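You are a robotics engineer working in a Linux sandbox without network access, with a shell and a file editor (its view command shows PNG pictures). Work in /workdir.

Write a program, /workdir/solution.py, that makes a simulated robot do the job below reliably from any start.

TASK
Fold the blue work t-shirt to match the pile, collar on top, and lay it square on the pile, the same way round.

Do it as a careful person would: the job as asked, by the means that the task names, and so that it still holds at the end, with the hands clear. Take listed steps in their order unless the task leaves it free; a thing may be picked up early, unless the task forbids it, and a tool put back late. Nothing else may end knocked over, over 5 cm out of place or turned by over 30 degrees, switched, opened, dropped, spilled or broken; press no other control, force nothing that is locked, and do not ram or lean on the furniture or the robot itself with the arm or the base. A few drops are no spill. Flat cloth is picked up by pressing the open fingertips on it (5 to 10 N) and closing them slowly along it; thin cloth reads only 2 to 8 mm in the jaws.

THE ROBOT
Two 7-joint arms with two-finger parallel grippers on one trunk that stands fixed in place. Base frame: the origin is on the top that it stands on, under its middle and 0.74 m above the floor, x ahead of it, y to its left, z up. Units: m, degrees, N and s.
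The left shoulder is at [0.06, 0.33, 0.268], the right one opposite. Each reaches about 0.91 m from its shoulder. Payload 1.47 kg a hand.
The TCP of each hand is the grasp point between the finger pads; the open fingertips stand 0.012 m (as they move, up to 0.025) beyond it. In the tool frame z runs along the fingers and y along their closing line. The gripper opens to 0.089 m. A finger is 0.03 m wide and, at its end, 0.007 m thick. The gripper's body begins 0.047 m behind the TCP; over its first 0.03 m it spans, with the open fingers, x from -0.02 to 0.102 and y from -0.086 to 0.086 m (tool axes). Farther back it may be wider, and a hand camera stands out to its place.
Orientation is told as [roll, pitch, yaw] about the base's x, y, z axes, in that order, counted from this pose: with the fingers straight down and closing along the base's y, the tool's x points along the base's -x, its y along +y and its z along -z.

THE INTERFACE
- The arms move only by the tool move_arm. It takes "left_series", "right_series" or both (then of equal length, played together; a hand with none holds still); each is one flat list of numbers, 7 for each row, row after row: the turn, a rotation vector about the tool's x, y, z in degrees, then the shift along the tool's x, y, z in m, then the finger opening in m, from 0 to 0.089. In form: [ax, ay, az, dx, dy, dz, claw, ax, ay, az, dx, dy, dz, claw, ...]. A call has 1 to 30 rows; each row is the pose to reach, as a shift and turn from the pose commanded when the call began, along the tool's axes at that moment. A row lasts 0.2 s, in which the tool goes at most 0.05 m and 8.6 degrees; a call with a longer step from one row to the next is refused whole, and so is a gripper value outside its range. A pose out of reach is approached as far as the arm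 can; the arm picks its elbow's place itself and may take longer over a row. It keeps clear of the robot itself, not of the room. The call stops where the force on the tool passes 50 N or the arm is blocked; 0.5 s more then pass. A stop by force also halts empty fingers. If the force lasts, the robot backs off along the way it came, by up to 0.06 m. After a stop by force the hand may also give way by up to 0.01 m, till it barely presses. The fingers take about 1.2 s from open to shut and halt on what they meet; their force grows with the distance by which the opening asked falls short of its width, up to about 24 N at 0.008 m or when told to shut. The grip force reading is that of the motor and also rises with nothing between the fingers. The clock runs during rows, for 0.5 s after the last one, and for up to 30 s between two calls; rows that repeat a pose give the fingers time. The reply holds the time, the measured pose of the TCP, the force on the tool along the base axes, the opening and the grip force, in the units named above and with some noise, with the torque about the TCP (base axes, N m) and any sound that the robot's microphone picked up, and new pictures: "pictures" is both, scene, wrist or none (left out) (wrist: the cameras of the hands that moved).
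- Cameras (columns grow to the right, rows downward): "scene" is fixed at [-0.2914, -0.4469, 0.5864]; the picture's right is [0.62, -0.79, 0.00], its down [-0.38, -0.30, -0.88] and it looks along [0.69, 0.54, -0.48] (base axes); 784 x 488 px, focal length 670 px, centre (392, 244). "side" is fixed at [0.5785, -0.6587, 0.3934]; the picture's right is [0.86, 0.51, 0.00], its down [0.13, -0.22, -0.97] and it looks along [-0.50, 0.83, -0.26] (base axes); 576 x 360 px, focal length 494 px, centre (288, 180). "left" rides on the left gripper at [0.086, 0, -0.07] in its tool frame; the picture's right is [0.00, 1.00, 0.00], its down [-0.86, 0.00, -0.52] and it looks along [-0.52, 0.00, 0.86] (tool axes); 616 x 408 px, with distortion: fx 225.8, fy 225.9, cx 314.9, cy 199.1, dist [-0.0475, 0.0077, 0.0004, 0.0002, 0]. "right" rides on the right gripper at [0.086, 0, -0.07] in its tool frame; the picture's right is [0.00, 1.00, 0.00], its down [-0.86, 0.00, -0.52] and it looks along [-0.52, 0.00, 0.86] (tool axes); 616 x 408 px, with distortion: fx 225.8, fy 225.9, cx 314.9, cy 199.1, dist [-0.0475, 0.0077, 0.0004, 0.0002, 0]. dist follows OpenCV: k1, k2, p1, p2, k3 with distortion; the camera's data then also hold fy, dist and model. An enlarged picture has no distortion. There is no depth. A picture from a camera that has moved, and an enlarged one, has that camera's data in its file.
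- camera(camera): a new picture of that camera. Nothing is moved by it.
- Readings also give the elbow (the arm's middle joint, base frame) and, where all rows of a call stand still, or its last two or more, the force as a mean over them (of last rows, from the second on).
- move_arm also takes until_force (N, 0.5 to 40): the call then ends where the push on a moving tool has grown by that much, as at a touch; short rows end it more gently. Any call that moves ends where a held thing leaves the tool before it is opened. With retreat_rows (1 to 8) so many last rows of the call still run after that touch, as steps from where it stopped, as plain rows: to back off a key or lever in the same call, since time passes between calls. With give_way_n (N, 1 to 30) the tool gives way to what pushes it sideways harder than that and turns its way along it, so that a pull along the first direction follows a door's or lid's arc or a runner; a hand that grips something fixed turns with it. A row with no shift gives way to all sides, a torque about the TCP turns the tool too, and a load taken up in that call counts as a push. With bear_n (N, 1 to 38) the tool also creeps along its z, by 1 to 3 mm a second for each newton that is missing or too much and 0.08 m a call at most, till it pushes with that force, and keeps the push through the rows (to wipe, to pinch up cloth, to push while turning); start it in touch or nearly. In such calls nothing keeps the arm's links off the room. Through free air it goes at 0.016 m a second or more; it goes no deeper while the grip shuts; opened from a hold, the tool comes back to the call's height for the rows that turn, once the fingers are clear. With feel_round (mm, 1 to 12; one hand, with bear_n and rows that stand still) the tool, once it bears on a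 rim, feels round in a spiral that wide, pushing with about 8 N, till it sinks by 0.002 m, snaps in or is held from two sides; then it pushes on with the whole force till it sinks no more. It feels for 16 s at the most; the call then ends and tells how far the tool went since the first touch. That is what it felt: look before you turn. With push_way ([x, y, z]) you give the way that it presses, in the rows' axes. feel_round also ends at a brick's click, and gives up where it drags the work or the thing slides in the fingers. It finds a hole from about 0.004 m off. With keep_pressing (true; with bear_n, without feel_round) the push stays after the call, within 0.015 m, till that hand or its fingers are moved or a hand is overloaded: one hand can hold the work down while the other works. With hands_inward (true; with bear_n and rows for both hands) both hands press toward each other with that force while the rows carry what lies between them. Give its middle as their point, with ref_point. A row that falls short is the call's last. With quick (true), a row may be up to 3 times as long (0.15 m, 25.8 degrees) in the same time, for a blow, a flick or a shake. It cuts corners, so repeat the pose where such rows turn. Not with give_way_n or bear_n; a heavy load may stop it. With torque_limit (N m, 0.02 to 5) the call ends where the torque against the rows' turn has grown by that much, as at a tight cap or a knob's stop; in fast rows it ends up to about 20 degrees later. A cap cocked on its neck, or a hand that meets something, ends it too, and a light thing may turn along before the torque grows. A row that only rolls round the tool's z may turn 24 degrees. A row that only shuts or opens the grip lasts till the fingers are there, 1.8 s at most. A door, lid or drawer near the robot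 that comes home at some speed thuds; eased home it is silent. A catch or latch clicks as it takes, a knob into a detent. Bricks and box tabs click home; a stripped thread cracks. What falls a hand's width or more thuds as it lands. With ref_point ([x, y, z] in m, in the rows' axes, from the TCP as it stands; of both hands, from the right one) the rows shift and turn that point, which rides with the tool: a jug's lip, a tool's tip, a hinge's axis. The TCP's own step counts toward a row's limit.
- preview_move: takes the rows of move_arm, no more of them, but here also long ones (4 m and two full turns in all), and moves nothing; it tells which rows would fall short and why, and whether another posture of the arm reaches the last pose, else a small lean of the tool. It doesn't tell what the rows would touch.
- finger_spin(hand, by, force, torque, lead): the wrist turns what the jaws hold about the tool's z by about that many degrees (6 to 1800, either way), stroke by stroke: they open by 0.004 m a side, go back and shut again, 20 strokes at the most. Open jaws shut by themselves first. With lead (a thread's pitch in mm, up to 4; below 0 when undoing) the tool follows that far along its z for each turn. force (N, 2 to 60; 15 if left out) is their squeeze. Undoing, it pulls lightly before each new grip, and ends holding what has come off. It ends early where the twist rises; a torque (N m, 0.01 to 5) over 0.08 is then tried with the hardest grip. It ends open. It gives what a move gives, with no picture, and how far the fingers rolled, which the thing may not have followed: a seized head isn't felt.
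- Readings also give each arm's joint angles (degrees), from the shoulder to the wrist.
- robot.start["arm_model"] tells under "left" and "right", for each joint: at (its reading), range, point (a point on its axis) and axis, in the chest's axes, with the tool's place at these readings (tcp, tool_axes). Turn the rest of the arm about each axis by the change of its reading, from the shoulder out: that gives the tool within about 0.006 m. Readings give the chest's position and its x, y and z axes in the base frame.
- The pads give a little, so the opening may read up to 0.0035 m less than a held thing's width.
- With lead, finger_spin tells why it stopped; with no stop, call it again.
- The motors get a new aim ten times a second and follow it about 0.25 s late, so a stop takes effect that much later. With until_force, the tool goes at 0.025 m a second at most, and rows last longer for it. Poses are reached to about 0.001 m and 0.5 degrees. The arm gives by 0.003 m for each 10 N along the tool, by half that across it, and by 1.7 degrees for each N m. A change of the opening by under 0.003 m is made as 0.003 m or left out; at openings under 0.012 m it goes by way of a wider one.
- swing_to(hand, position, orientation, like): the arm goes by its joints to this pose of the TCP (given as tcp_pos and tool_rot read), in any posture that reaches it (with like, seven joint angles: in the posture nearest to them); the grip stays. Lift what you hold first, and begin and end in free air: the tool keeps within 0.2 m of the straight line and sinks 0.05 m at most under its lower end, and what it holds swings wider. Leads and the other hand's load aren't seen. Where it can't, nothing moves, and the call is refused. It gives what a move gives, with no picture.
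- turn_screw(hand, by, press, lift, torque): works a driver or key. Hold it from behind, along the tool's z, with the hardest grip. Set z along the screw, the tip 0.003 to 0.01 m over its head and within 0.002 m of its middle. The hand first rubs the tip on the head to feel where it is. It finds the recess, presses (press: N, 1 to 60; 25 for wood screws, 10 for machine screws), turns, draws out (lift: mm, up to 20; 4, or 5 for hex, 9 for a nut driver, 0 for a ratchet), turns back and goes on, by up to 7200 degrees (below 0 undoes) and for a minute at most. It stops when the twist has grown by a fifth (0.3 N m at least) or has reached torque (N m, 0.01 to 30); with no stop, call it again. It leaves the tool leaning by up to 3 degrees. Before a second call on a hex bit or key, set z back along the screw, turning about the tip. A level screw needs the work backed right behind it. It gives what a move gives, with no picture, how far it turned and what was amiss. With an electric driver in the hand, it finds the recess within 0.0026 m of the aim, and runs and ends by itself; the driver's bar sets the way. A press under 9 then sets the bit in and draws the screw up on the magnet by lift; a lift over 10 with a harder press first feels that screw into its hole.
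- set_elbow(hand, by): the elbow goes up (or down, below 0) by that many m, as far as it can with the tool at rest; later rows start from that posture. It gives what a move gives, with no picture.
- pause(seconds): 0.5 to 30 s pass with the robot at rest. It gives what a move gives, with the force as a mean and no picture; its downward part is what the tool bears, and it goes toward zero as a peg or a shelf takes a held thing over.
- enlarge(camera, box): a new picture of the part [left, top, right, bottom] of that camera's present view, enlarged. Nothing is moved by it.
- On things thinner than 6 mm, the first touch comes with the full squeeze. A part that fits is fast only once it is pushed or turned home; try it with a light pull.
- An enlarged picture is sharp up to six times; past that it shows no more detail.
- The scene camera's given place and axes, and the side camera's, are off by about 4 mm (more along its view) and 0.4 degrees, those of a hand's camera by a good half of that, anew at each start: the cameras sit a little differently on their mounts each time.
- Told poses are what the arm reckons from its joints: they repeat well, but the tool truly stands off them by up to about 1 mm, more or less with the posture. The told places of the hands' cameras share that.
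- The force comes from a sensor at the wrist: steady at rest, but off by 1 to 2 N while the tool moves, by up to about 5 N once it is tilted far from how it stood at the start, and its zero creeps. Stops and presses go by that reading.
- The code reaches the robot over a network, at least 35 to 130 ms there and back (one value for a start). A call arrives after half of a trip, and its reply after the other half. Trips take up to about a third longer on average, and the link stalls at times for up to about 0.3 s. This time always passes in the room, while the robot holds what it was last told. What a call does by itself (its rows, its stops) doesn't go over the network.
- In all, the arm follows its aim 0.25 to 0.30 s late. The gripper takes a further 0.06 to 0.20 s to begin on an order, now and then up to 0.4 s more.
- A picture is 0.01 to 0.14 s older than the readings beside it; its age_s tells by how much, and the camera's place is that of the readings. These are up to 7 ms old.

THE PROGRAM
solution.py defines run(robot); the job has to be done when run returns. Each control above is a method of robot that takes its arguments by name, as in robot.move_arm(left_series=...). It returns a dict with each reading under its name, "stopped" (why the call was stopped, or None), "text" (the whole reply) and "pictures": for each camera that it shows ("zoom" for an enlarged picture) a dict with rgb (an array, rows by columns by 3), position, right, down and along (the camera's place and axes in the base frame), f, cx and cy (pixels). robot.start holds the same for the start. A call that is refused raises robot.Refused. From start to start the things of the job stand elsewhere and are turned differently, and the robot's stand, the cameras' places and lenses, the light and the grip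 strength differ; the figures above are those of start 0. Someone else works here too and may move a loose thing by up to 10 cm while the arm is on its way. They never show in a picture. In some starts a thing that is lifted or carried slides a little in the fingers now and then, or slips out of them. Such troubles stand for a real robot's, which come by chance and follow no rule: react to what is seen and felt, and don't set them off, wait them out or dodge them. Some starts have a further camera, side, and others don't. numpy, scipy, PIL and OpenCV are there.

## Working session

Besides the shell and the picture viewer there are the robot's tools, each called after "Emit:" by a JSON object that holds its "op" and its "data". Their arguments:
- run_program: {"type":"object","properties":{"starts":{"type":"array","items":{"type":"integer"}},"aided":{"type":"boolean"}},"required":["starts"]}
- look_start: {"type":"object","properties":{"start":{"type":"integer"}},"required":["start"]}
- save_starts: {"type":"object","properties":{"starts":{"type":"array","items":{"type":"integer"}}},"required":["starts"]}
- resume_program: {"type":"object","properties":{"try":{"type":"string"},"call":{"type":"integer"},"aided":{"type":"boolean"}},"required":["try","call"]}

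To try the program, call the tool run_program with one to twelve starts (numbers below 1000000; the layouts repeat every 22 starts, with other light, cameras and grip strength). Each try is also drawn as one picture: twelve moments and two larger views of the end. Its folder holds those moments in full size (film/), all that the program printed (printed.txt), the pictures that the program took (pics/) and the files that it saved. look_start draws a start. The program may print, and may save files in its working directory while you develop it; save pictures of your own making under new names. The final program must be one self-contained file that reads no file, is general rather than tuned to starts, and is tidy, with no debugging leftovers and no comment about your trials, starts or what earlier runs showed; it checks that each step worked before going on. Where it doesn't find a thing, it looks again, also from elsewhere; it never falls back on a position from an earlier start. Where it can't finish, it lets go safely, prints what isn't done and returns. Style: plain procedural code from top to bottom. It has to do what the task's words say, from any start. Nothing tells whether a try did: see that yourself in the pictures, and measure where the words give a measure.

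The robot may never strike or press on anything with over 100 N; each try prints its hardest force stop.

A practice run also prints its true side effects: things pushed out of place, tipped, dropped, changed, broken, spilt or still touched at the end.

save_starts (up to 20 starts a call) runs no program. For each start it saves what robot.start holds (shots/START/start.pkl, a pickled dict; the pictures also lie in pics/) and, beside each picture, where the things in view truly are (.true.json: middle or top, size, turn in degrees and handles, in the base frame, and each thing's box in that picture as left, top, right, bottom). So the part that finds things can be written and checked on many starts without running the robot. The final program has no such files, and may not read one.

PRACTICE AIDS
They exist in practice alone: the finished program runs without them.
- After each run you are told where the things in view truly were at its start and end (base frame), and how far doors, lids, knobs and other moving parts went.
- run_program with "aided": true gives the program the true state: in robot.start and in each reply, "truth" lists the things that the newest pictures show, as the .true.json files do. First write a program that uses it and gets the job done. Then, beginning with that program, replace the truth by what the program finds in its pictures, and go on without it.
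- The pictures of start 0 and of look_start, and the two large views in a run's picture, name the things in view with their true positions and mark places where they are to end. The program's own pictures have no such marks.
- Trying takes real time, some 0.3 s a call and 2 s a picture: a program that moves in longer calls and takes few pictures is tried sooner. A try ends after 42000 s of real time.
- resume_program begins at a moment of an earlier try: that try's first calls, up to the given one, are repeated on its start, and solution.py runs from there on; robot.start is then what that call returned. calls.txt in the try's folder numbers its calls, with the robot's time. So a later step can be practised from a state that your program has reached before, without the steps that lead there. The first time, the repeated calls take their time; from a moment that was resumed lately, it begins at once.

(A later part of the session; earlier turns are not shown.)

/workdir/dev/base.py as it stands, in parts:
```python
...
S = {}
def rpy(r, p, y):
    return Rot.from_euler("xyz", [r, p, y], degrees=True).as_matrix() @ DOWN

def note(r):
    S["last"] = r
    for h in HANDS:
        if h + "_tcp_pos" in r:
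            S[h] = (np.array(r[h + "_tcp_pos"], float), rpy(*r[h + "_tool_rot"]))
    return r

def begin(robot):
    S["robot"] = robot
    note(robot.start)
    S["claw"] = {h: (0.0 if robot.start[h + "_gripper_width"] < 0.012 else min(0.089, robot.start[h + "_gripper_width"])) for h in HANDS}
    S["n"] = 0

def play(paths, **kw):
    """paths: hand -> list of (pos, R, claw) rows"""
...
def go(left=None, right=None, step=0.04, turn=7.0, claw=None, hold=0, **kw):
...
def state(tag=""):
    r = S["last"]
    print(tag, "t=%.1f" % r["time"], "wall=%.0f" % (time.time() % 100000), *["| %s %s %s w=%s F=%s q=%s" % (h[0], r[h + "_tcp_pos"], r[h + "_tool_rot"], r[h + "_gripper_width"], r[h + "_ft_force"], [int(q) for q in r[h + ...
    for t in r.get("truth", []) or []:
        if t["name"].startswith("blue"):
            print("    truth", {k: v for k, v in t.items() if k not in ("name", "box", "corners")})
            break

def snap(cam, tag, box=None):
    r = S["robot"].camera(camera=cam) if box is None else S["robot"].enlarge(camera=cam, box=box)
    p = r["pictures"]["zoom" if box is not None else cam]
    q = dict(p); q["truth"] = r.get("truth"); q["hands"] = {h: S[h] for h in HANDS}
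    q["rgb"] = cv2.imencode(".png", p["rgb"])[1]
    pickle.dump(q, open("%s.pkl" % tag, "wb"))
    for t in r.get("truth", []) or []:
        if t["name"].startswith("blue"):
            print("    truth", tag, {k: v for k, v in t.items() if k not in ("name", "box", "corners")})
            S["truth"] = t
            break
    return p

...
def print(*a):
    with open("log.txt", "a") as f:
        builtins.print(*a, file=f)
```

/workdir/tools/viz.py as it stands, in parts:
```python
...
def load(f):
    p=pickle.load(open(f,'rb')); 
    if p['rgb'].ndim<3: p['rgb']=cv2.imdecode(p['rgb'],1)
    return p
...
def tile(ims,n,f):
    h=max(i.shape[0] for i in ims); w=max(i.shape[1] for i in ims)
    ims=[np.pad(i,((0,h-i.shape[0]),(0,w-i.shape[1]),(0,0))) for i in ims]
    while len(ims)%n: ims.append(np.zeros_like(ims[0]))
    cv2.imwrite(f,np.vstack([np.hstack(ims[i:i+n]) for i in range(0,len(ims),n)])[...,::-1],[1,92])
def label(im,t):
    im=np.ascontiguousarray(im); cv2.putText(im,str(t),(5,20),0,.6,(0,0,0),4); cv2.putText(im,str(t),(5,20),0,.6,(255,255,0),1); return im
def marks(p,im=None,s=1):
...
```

View /workdir/view/a.jpg

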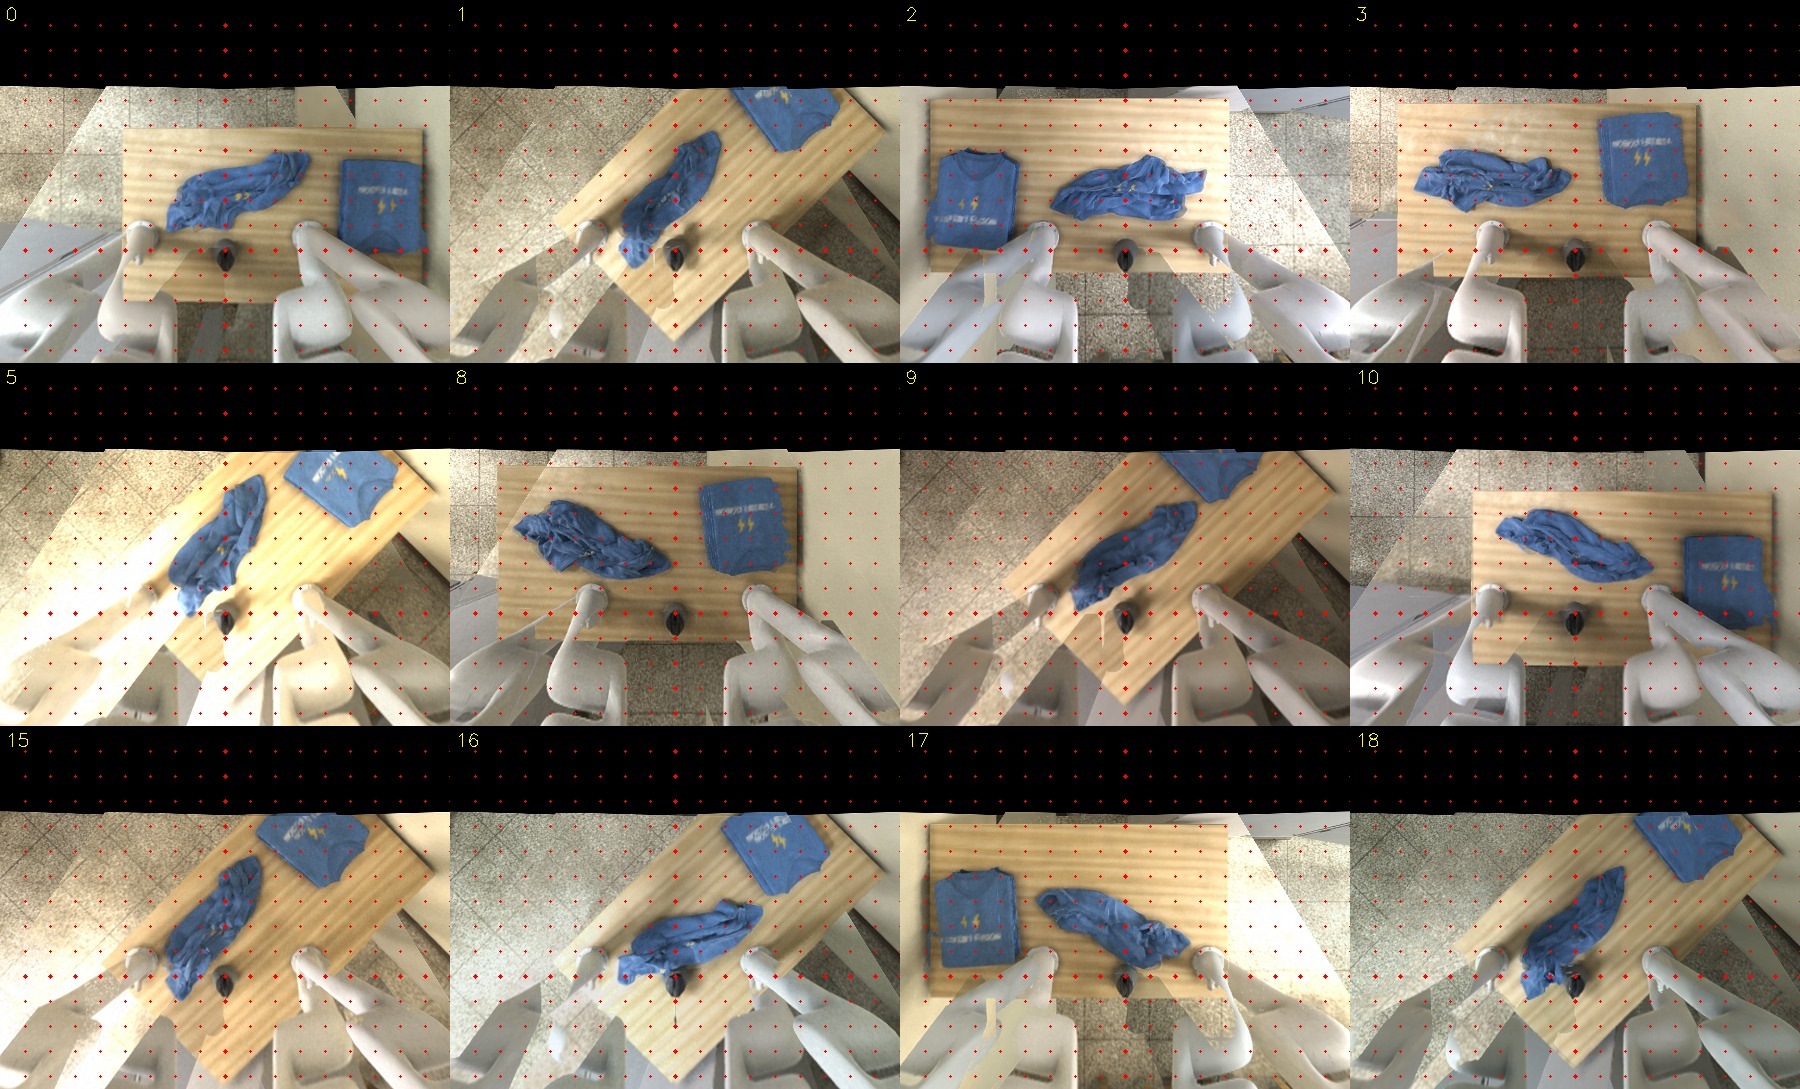

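View /workdir/view/b.jpg

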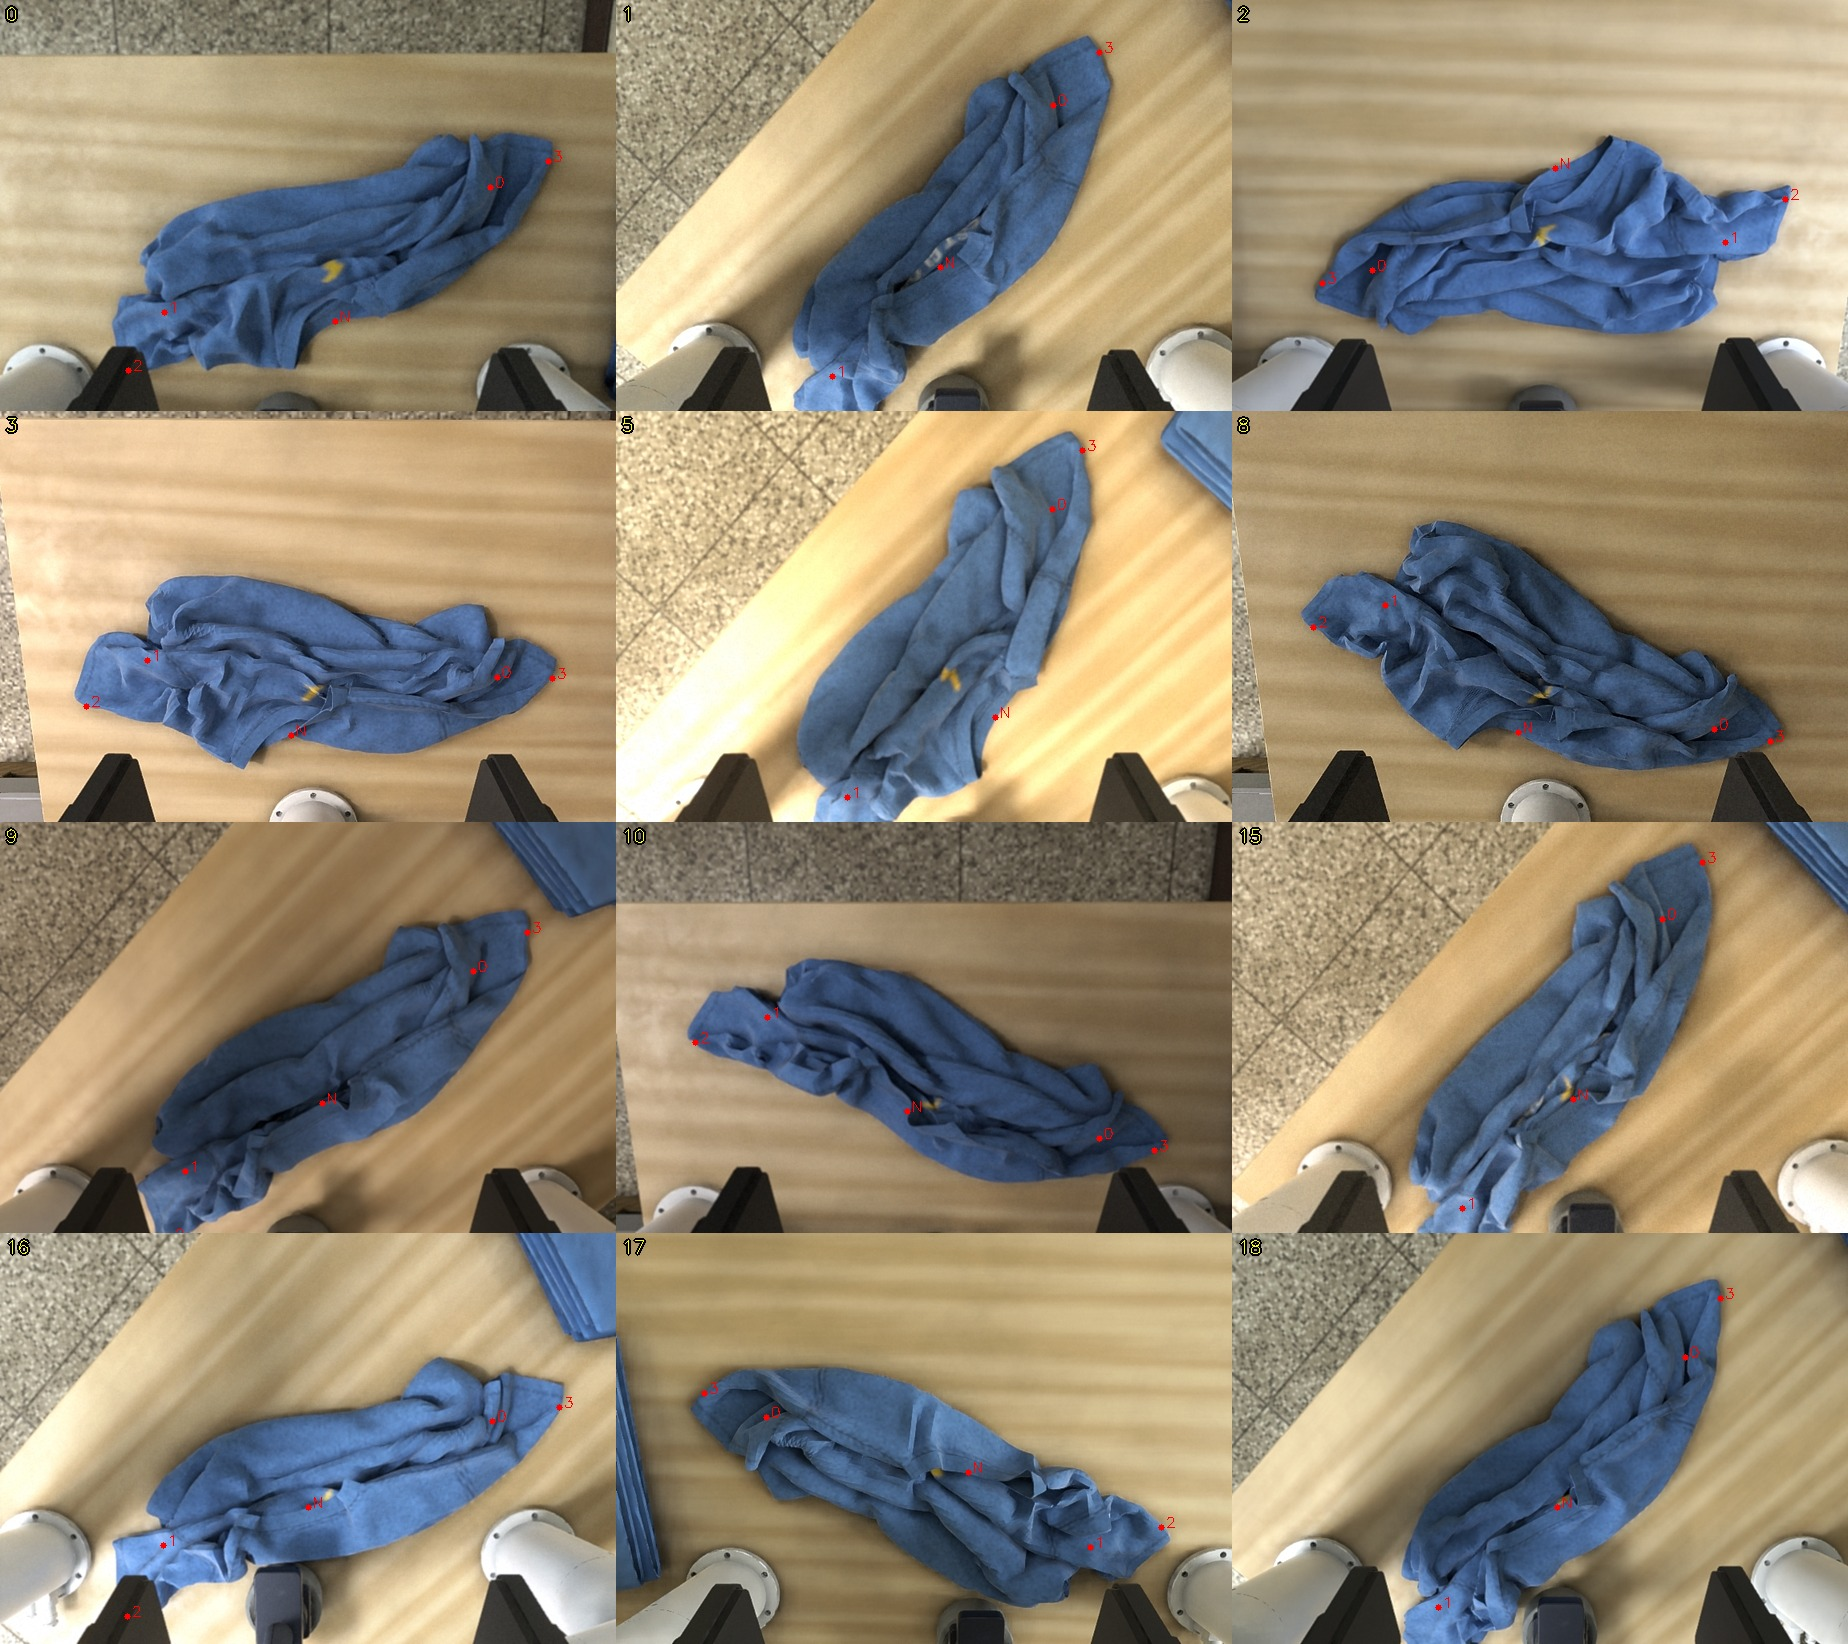

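```bash
cd /workdir; cat >> dev/base.py <<'E'

def shots(tag, cams=("scene", "side")):
    for c in cams:
        S["n"] += 1
        snap(c, "s%02d_%s_%s" % (S["n"], tag, c))
E
cat > dev/e2.py <<'E'

def run(robot):
    begin(robot)
    for h, s in (("right", -1), ("left", 1)):
        note(robot.swing_to(hand=h, position=[0.38, s*0.24, 0.45], orientation=[0, 5, 180], like=[15, -20, 0, 90, 0, 100, 15]))
    snap("left", "top")
    t = S["truth"]; oc = np.array(t["own_corners"])
    a, b = oc[2], oc[3]
    if a[1] < b[1]: a, b = b, a
    u = (a - b) / np.linalg.norm(a - b)
    a = a - u * 0.025; b = b + u * 0.025
    R = rpy(0, 0, 180)
    RL, RR = rpy(0, 0, 90), rpy(0, 0, -90)
    go(left=([a[0], a[1], 0.08], RL), right=([b[0], b[1], 0.08], RR), claw=0.06)
    state("above"); shots("above", ("left", "right"))
    for h, p in (("left", a), ("right", b)):
        go(**{h: ([p[0], p[1], 0.0], None)}, until_force=5, step=0.005)
        state("touch")
        p0, R0 = S[h]
        r = play({h: [(p0, R0, c) for c in np.linspace(0.055, 0, 12)]}, bear_n=7)
        state("closed"); print(r[h + "_grip_force"])
    shots("closed", ("left", "right"))
    go(left=([a[0], a[1], 0.15], None), right=([b[0], b[1], 0.15], None), step=0.02)
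    state("lift"); shots("lift", ("left", "right", "scene", "side"))
    go(left=([0.3, 0.33, 0.58], None), right=([0.3, -0.33, 0.58], None), step=0.03)
    state("high"); shots("high")
    for y in (0.35, 0.37, 0.39, 0.41):
        r = go(left=([0.3, y, 0.58], None), right=([0.3, -y, 0.58], None), step=0.01, hold=3)
        state("wide")
        if abs(r["left_ft_force"][1]) > 5: break
    shots("wide", ("left", "right", "scene", "side"))
E
cat dev/base.py dev/e2.py > solution.py; cat > tools/sheet.py <<'E'
import sys; sys.path.insert(0,'tools')
from viz import *
import os
d=sys.argv[1]; pat=sys.argv[2] if len(sys.argv)>2 else 's[0-9]*'; n=int(sys.argv[3]) if len(sys.argv)>3 else 4; W=int(sys.argv[4]) if len(sys.argv)>4 else 1800
ims=[]
for f in sorted(sum([glob.glob(f'runs/{d}/{q}.pkl') for q in pat.split(',')],[])):
    p=load(f); s=(W//n)/p['rgb'].shape[1]
    im=cv2.resize(p['rgb'],None,fx=s,fy=s,interpolation=cv2.INTER_AREA)
    ims.append(label(marks(p,im,s),f.split('/')[1].split('_')[1][5:]+' '+os.path.basename(f)[:-4]))
tile(ims,n,'view/a.jpg')
E
```

```text
(no output)
```

Emit:
{"op": "run_program", "data": {"starts": [6], "aided": true}}

```text
start 6: the program ran to its end; ended at 31 s after 28 calls; force stops 0; side effects: none; picture: runs/006_start6/film.png
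truly, at the start (base frame, m): blue work t-shirt middle [0.207, -0.007, 0.019], its own corners (two of the hem, then the upper outer ends) [[0.198, -0.244, 0.002], [0.221, 0.219, 0.001], [0.162, 0.295, 0.017], [0.202, -0.311, 0.015]], the middle of its top edge [0.122, 0.013, 0.03], 30% lying open
truly, at the end (base frame, m): blue work t-shirt middle [0.207, -0.007, 0.019], its own corners (two of the hem, then the upper outer ends) [[0.198, -0.244, 0.002], [0.221, 0.219, 0.001], [0.162, 0.295, 0.017], [0.202, -0.311, 0.015]], the middle of its top edge [0.122, 0.013, 0.03], 30% lying open
```

```bash
cd /workdir; d=$(ls runs | tail -1); python3 tools/sheet.py $d; grep -v "truth s" runs/$d/log.txt
```

```text
    truth top {'centre': [0.207, -0.007, 0.019], 'top_z': 0.071, 'own_corners': [[0.198, -0.244, 0.002], [0.221, 0.219, 0.001], [0.162, 0.295, 0.017], [0.202, -0.311, 0.015]], 'lies_open': 0.3, 'neck': [0.122, 0.013, 0.03]}
stopped: stopped in row 13 (right hand): the arm was blocked (forearm on something outside); the commanded pose is now the measured one
above t=11.9 wall=36333 | l [0.1805, 0.2662, 0.1075] [-0.1, 0.6, 96.3] w=0.0601 F=[-0.1, -0.4, 0.0] q=[74, -116, -55, 181, -54, 114, -8] | r [0.2042, -0.2857, 0.0879] [-0.2, 0.6, -91.7] w=0.0601 F=[0.3, 0.0, -0.2] q=[62, -112, -65, 181, -64, 111, -24]
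    truth {'centre': [0.207, -0.007, 0.019], 'top_z': 0.071, 'own_corners': [[0.198, -0.244, 0.002], [0.221, 0.219, 0.001], [0.162, 0.295, 0.017], [0.202, -0.311, 0.015]], 'lies_open': 0.3, 'neck': [0.122, 0.013, 0.03]}
touch t=13.0 wall=36336 | l [0.1808, 0.2662, 0.1067] [-0.1, 0.6, 96.3] w=0.0601 F=[0.0, -0.2, 0.0] q=[74, -116, -55, 181, -55, 114, -8] | r [0.204, -0.2867, 0.0881] [-0.1, 0.7, -91.7] w=0.0601 F=[0.1, 0.0, 0.1] q=[61, -112, -65, 181, -64, 111, -24]
    truth {'centre': [0.207, -0.007, 0.019], 'top_z': 0.071, 'own_corners': [[0.198, -0.244, 0.002], [0.221, 0.219, 0.001], [0.162, 0.295, 0.017], [0.202, -0.311, 0.015]], 'lies_open': 0.3, 'neck': [0.122, 0.013, 0.03]}
closed t=14.5 wall=36340 | l [0.182, 0.266, 0.1038] [0.1, 0.4, 96.3] w=0.0499 F=[0.0, -0.1, 0.1] q=[73, -115, -56, 181, -56, 114, -8] | r [0.204, -0.2868, 0.088] [-0.1, 0.7, -91.7] w=0.0601 F=[0.0, 0.0, 0.0] q=[61, -112, -65, 181, -64, 111, -24]
    truth {'centre': [0.207, -0.007, 0.019], 'top_z': 0.071, 'own_corners': [[0.198, -0.244, 0.002], [0.221, 0.219, 0.001], [0.162, 0.295, 0.017], [0.202, -0.311, 0.015]], 'lies_open': 0.3, 'neck': [0.122, 0.013, 0.03]}
0.1
stopped: stopped in row 2 (right hand): the arm was blocked (forearm on something outside); the commanded pose is now the measured one
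touch t=15.4 wall=36342 | l [0.182, 0.2661, 0.1037] [0.1, 0.4, 96.3] w=0.0499 F=[-0.1, -0.3, -0.1] q=[74, -115, -57, 181, -56, 114, -8] | r [0.2045, -0.2887, 0.0863] [-0.1, -0.1, -91.8] w=0.0601 F=[-0.2, -0.2, 0.0] q=[62, -113, -66, 181, -65, 113, -24]
    truth {'centre': [0.207, -0.007, 0.019], 'top_z': 0.071, 'own_corners': [[0.198, -0.244, 0.002], [0.221, 0.219, 0.001], [0.162, 0.295, 0.017], [0.202, -0.311, 0.015]], 'lies_open': 0.3, 'neck': [0.122, 0.013, 0.03]}
closed t=16.6 wall=36345 | l [0.182, 0.266, 0.1038] [0.1, 0.4, 96.3] w=0.0499 F=[0.1, -0.4, -0.2] q=[74, -115, -57, 181, -56, 114, -8] | r [0.206, -0.2886, 0.0826] [-0.5, -0.1, -91.8] w=0.0503 F=[0.0, -0.1, 0.1] q=[62, -112, -68, 181, -67, 112, -24]
    truth {'centre': [0.207, -0.007, 0.019], 'top_z': 0.071, 'own_corners': [[0.198, -0.244, 0.002], [0.221, 0.219, 0.001], [0.162, 0.295, 0.017], [0.202, -0.311, 0.015]], 'lies_open': 0.3, 'neck': [0.122, 0.013, 0.03]}
0.0
lift t=18.8 wall=36350 | l [0.1671, 0.2692, 0.1397] [0.1, 0.5, 96.3] w=0.0 F=[0.0, -0.1, -0.1] q=[74, -109, -38, 178, -39, 110, -9] | r [0.2002, -0.2879, 0.1497] [-0.6, -0.8, -91.9] w=0.0 F=[-0.2, -0.1, -0.1] q=[70, -100, -42, 173, -43, 106, -21]
    truth {'centre': [0.207, -0.007, 0.019], 'top_z': 0.071, 'own_corners': [[0.198, -0.244, 0.002], [0.221, 0.219, 0.001], [0.162, 0.295, 0.017], [0.202, -0.311, 0.015]], 'lies_open': 0.3, 'neck': [0.122, 0.013, 0.03]}
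high t=23.1 wall=36356 | l [0.3003, 0.3293, 0.5807] [0.2, 0.7, 96.3] w=0.0 F=[-0.4, -0.1, 0.2] q=[101, -42, -30, 70, -32, 142, -33] | r [0.299, -0.331, 0.5802] [-0.7, -0.7, -91.9] w=0.0 F=[-0.1, -0.1, -0.1] q=[95, -39, -31, 70, -30, 140, -42]
    truth {'centre': [0.207, -0.007, 0.019], 'top_z': 0.071, 'own_corners': [[0.198, -0.244, 0.002], [0.221, 0.219, 0.001], [0.162, 0.295, 0.017], [0.202, -0.311, 0.015]], 'lies_open': 0.3, 'neck': [0.122, 0.013, 0.03]}
wide t=25.2 wall=36358 | l [0.3006, 0.3505, 0.5796] [0.2, 0.5, 96.3] w=0.0 F=[-0.1, 0.1, -0.1] q=[100, -43, -29, 70, -34, 143, -35] | r [0.3003, -0.3501, 0.58] [-0.7, -0.8, -91.9] w=0.0 F=[-0.2, -0.1, 0.0] q=[94, -40, -31, 70, -32, 142, -44]
    truth {'centre': [0.207, -0.007, 0.019], 'top_z': 0.071, 'own_corners': [[0.198, -0.244, 0.002], [0.221, 0.219, 0.001], [0.162, 0.295, 0.017], [0.202, -0.311, 0.015]], 'lies_open': 0.3, 'neck': [0.122, 0.013, 0.03]}
wide t=26.8 wall=36359 | l [0.3001, 0.3696, 0.5794] [0.2, 0.5, 96.3] w=0.0 F=[0.3, -0.4, 0.2] q=[100, -44, -29, 69, -36, 145, -36] | r [0.3001, -0.37, 0.5794] [-0.7, -0.8, -91.9] w=0.0 F=[-0.2, -0.1, -0.1] q=[95, -41, -31, 69, -34, 143, -46]
    truth {'centre': [0.207, -0.007, 0.019], 'top_z': 0.071, 'own_corners': [[0.198, -0.244, 0.002], [0.221, 0.219, 0.001], [0.162, 0.295, 0.017], [0.202, -0.311, 0.015]], 'lies_open': 0.3, 'neck': [0.122, 0.013, 0.03]}
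wide t=28.7 wall=36361 | l [0.2995, 0.39, 0.5807] [0.2, 0.5, 96.3] w=0.0 F=[-0.2, -0.4, 0.1] q=[99, -45, -28, 67, -39, 147, -39] | r [0.2996, -0.3899, 0.5797] [-0.7, -0.8, -91.9] w=0.0 F=[-0.3, -0.3, 0.0] q=[94, -42, -30, 68, -36, 145, -49]
    truth {'centre': [0.207, -0.007, 0.019], 'top_z': 0.071, 'own_corners': [[0.198, -0.244, 0.002], [0.221, 0.219, 0.001], [0.162, 0.295, 0.017], [0.202, -0.311, 0.015]], 'lies_open': 0.3, 'neck': [0.122, 0.013, 0.03]}
wide t=30.5 wall=36362 | l [0.3003, 0.41, 0.5802] [0.2, 0.5, 96.3] w=0.0 F=[0.0, -0.3, 0.4] q=[98, -46, -28, 66, -41, 148, -42] | r [0.3005, -0.4101, 0.5804] [-0.7, -0.8, -91.9] w=0.0 F=[-0.3, -0.1, 0.0] q=[93, -43, -31, 67, -39, 146, -52]
    truth {'centre': [0.207, -0.007, 0.019], 'top_z': 0.071, 'own_corners': [[0.198, -0.244, 0.002], [0.221, 0.219, 0.001], [0.162, 0.295, 0.017], [0.202, -0.311, 0.015]], 'lies_open': 0.3, 'neck': [0.122, 0.013, 0.03]}
```

View /workdir/view/a.jpg

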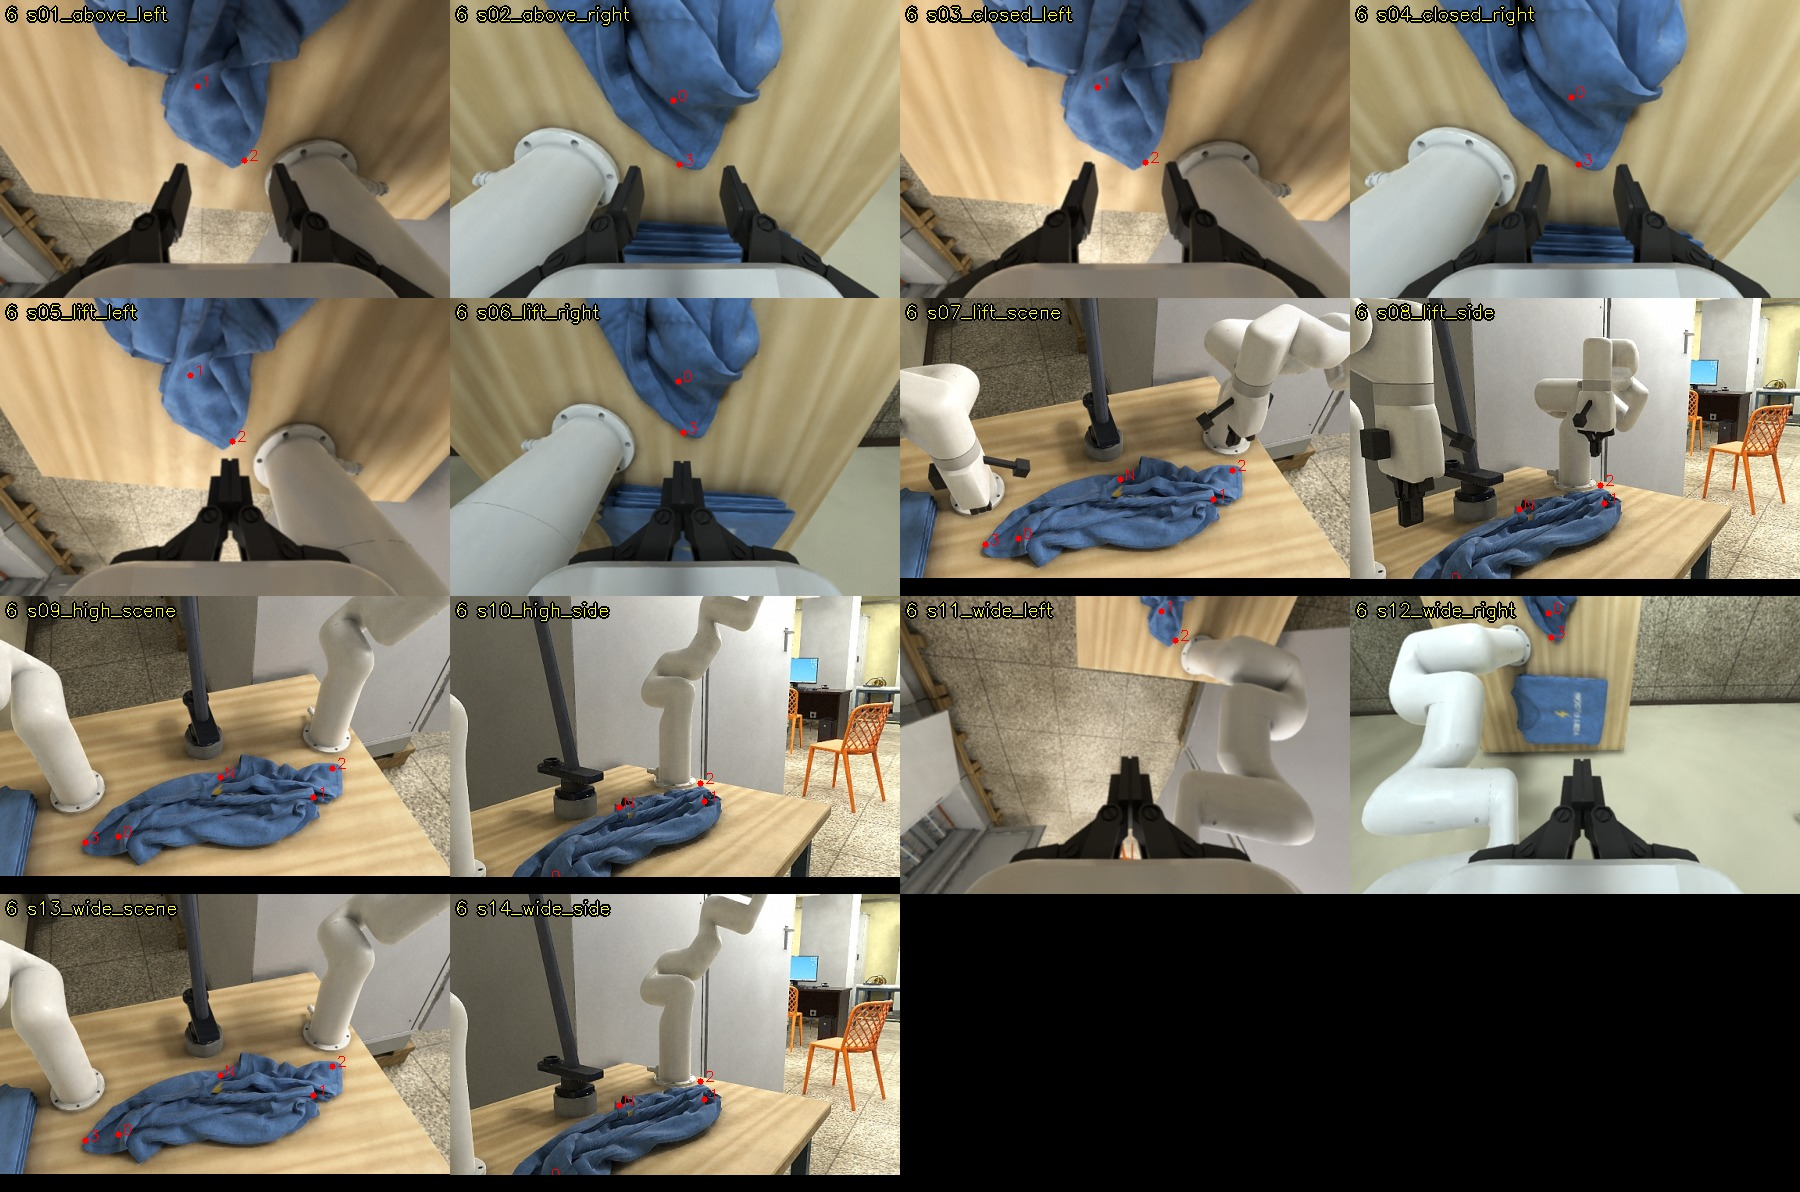

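```bash
cd /workdir; python3 - <<'E'
s=open('dev/base.py').read()
s=s.replace('''    for t in r.get("truth", []) or []:
        if t["name"].startswith("blue"):
            print("    truth", {k: v for k, v in t.items() if k not in ("name", "box", "corners")})
            break
''','''    for k in r:
        if "out of reach" in k: print("    !!", k, r[k])
''')
s=s.replace('''print("    truth", tag, {k: v for k, v in t.items() if k not in ("name", "box", "corners")})''','''if t.get("own_corners") != S.get("truth", {}).get("own_corners"): print("    truth", tag, *[v for k, v in t.items() if k not in ("name", "box", "corners")])''')
open('dev/base.py','w').write(s)
s=open('dev/e2.py').read()
s=s.replace("RL, RR = rpy(0, 0, 90), rpy(0, 0, -90)","RL, RR = rpy(0, -22, 180), rpy(0, 0, -90)").replace("[0.3, ","[0.36, ")
open('dev/e2.py','w').write(s)
E
cat dev/base.py dev/e2.py > solution.py
```

```text
(no output)
```

Emit:
{"op": "run_program", "data": {"starts": [7], "aided": true}}

```text
start 7: the program ran to its end; ended at 45 s after 26 calls; force stops 0; side effects: work tee is still touched; picture: runs/007_start7/film.png
truly, at the start (base frame, m): blue work t-shirt middle [0.222, 0.047, 0.019], its own corners (two of the hem, then the upper outer ends) [[0.221, 0.281, 0.002], [0.236, -0.181, 0.002], [0.296, -0.239, 0.013], [0.207, 0.347, 0.017]], the middle of its top edge [0.305, 0.033, 0.038], 30% lying open
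truly, at the end (base frame, m): blue work t-shirt middle [0.362, 0.002, 0.396], its own corners (two of the hem, then the upper outer ends) [[0.339, 0.231, 0.053], [0.35, -0.228, 0.052], [0.36, -0.377, 0.569], [0.352, 0.346, 0.558]], the middle of its top edge [0.427, 0.001, 0.561], 16% lying open
```

```bash
cd /workdir; d=$(ls runs | tail -1); python3 tools/sheet.py $d; cat runs/$d/log.txt
```

```text
    truth top [0.222, 0.047, 0.019] 0.072 [[0.221, 0.281, 0.002], [0.236, -0.181, 0.002], [0.296, -0.239, 0.013], [0.207, 0.347, 0.017]] 0.3 [0.305, 0.033, 0.038]
above t=11.8 wall=36403 | l [0.2099, 0.3236, 0.0804] [-0.1, -22.0, 180.0] w=0.06 F=[-0.3, -0.9, 0.1] q=[18, -33, -19, 170, -10, 64, 10] | r [0.2926, -0.2143, 0.08] [0.1, 0.1, -89.8] w=0.06 F=[-0.4, 0.4, -0.4] q=[46, -28, -24, 169, -18, 38, -50]
stopped: stopped in row 13 (left hand): the force on the tool changed by as much as was asked; the commanded pose now lies on the row's line, as far along as the tool got
touch t=15.5 wall=36419 | l [0.2109, 0.3233, 0.0272] [0.0, -21.8, 179.9] w=0.06 F=[-0.3, -0.1, 1.7] q=[20, -19, -22, 173, -9, 47, 8] | r [0.2926, -0.2143, 0.0801] [0.2, 0.2, -90.0] w=0.06 F=[-0.3, 0.5, -0.2] q=[46, -28, -24, 169, -18, 38, -50]
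closed t=21.6 wall=36484 | l [0.2128, 0.3228, 0.0303] [0.1, -21.7, 179.7] w=0.0044 F=[0.3, -2.1, 6.0] q=[20, -20, -22, 173, -9, 48, 8] | r [0.2926, -0.2143, 0.0801] [0.2, 0.2, -90.0] w=0.06 F=[-0.3, 0.4, -0.1] q=[46, -28, -24, 169, -18, 38, -50]
27.6
stopped: stopped in row 14 (right hand): the force on the tool changed by as much as was asked; the commanded pose now lies on the row's line, as far along as the tool got
touch t=25.1 wall=36529 | l [0.2129, 0.3227, 0.0306] [0.1, -21.7, 179.7] w=0.0044 F=[-0.5, -1.0, 1.6] q=[20, -20, -22, 173, -9, 48, 8] | r [0.2929, -0.2135, 0.0256] [0.0, 0.2, -89.9] w=0.06 F=[0.0, -0.6, 2.8] q=[48, -12, -27, 170, -15, 21, -53]
closed t=34.6 wall=36666 | l [0.2129, 0.3227, 0.0306] [0.1, -21.7, 179.7] w=0.0044 F=[-0.5, -0.9, 1.7] q=[20, -20, -22, 173, -9, 48, 8] | r [0.2926, -0.214, 0.0289] [0.2, 0.4, -90.1] w=0.0053 F=[-0.7, -0.4, 6.5] q=[48, -14, -26, 171, -16, 21, -52]
3.0
    truth s03_closed_left [0.224, 0.05, 0.018] 0.07 [[0.218, 0.284, 0.002], [0.236, -0.181, 0.001], [0.294, -0.236, 0.018], [0.207, 0.324, 0.013]] 0.29 [0.307, 0.039, 0.037]
lift t=37.0 wall=36698 | l [0.2105, 0.3223, 0.1496] [0.1, -21.7, 179.7] w=0.0044 F=[-0.3, -0.7, -0.1] q=[17, -44, -15, 164, -7, 81, 10] | r [0.2912, -0.2145, 0.1483] [0.1, 0.4, -90.1] w=0.0032 F=[0.1, 0.0, -0.9] q=[45, -40, -19, 163, -15, 56, -51]
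    truth s05_lift_left [0.225, 0.053, 0.036] 0.149 [[0.217, 0.285, 0.002], [0.236, -0.182, 0.002], [0.292, -0.237, 0.138], [0.205, 0.324, 0.132]] 0.29 [0.312, 0.05, 0.038]
    truth s06_lift_right [0.225, 0.053, 0.036] 0.149 [[0.217, 0.285, 0.002], [0.236, -0.182, 0.002], [0.292, -0.236, 0.138], [0.205, 0.324, 0.132]] 0.29 [0.312, 0.05, 0.038]
    truth s08_lift_side [0.225, 0.053, 0.036] 0.149 [[0.217, 0.285, 0.002], [0.236, -0.182, 0.002], [0.292, -0.236, 0.137], [0.205, 0.324, 0.132]] 0.29 [0.312, 0.05, 0.038]
high t=41.6 wall=36754 | l [0.3578, 0.3286, 0.576] [0.2, -21.6, 179.6] w=0.0044 F=[-0.1, -2.4, -0.5] q=[9, 19, -20, 23, 6, 159, -6] | r [0.3606, -0.3275, 0.5807] [0.2, 0.2, -90.0] w=0.0036 F=[0.0, 2.0, -1.1] q=[46, -15, -30, 66, -9, 126, -79]
    !! left hand out of reach, approached as far as the arm can row 16 (row 16: the arm is stretched; short by 0.005 m and 0.0 degrees)
    truth s09_high_scene [0.367, 0.008, 0.38] 0.58 [[0.357, 0.241, 0.037], [0.366, -0.222, 0.037], [0.361, -0.35, 0.57], [0.352, 0.33, 0.558]] 0.15 [0.43, 0.003, 0.483]
    truth s10_high_side [0.363, 0.008, 0.38] 0.58 [[0.34, 0.239, 0.037], [0.343, -0.22, 0.037], [0.361, -0.35, 0.57], [0.352, 0.33, 0.558]] 0.15 [0.426, 0.003, 0.48]
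wide t=43.0 wall=36768 | l [0.3582, 0.3364, 0.575] [0.3, -21.8, 179.5] w=0.0044 F=[-0.4, -4.6, -0.6] q=[6, 21, -19, 19, 7, 161, -7] | r [0.36, -0.3411, 0.5794] [0.2, 0.2, -90.0] w=0.0032 F=[0.2, 4.0, -1.0] q=[46, -16, -31, 67, -10, 126, -80]
    !! left hand out of reach, approached as far as the arm can row 2 (row 2: the arm is stretched; short by 0.008 m and 0.0 degrees)
wide t=44.1 wall=36780 | l [0.3582, 0.3447, 0.5757] [0.2, -21.6, 179.2] w=0.0048 F=[-0.3, -7.4, -0.2] q=[4, 18, -13, 25, 2, 158, -8] | r [0.3599, -0.3548, 0.5794] [0.2, 0.3, -89.8] w=0.0032 F=[0.0, 6.5, -1.2] q=[45, -16, -33, 66, -10, 126, -83]
    !! left hand out of reach, approached as far as the arm can row 2 (row 2: the arm is stretched; short by 0.008 m and 0.0 degrees)
    truth s11_wide_left [0.362, 0.002, 0.396] 0.592 [[0.343, 0.232, 0.053], [0.355, -0.228, 0.052], [0.36, -0.377, 0.569], [0.352, 0.346, 0.558]] 0.16 [0.428, 0.001, 0.557]
    truth s12_wide_right [0.362, 0.002, 0.396] 0.594 [[0.343, 0.231, 0.053], [0.355, -0.228, 0.052], [0.36, -0.377, 0.569], [0.352, 0.346, 0.558]] 0.16 [0.426, 0.001, 0.563]
    truth s13_wide_scene [0.362, 0.002, 0.396] 0.599 [[0.342, 0.231, 0.053], [0.354, -0.228, 0.052], [0.36, -0.377, 0.569], [0.352, 0.346, 0.558]] 0.16 [0.425, 0.001, 0.567]
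    truth s14_wide_side [0.362, 0.002, 0.396] 0.595 [[0.34, 0.231, 0.053], [0.351, -0.228, 0.052], [0.36, -0.377, 0.569], [0.352, 0.346, 0.558]] 0.16 [0.426, 0.001, 0.563]
```

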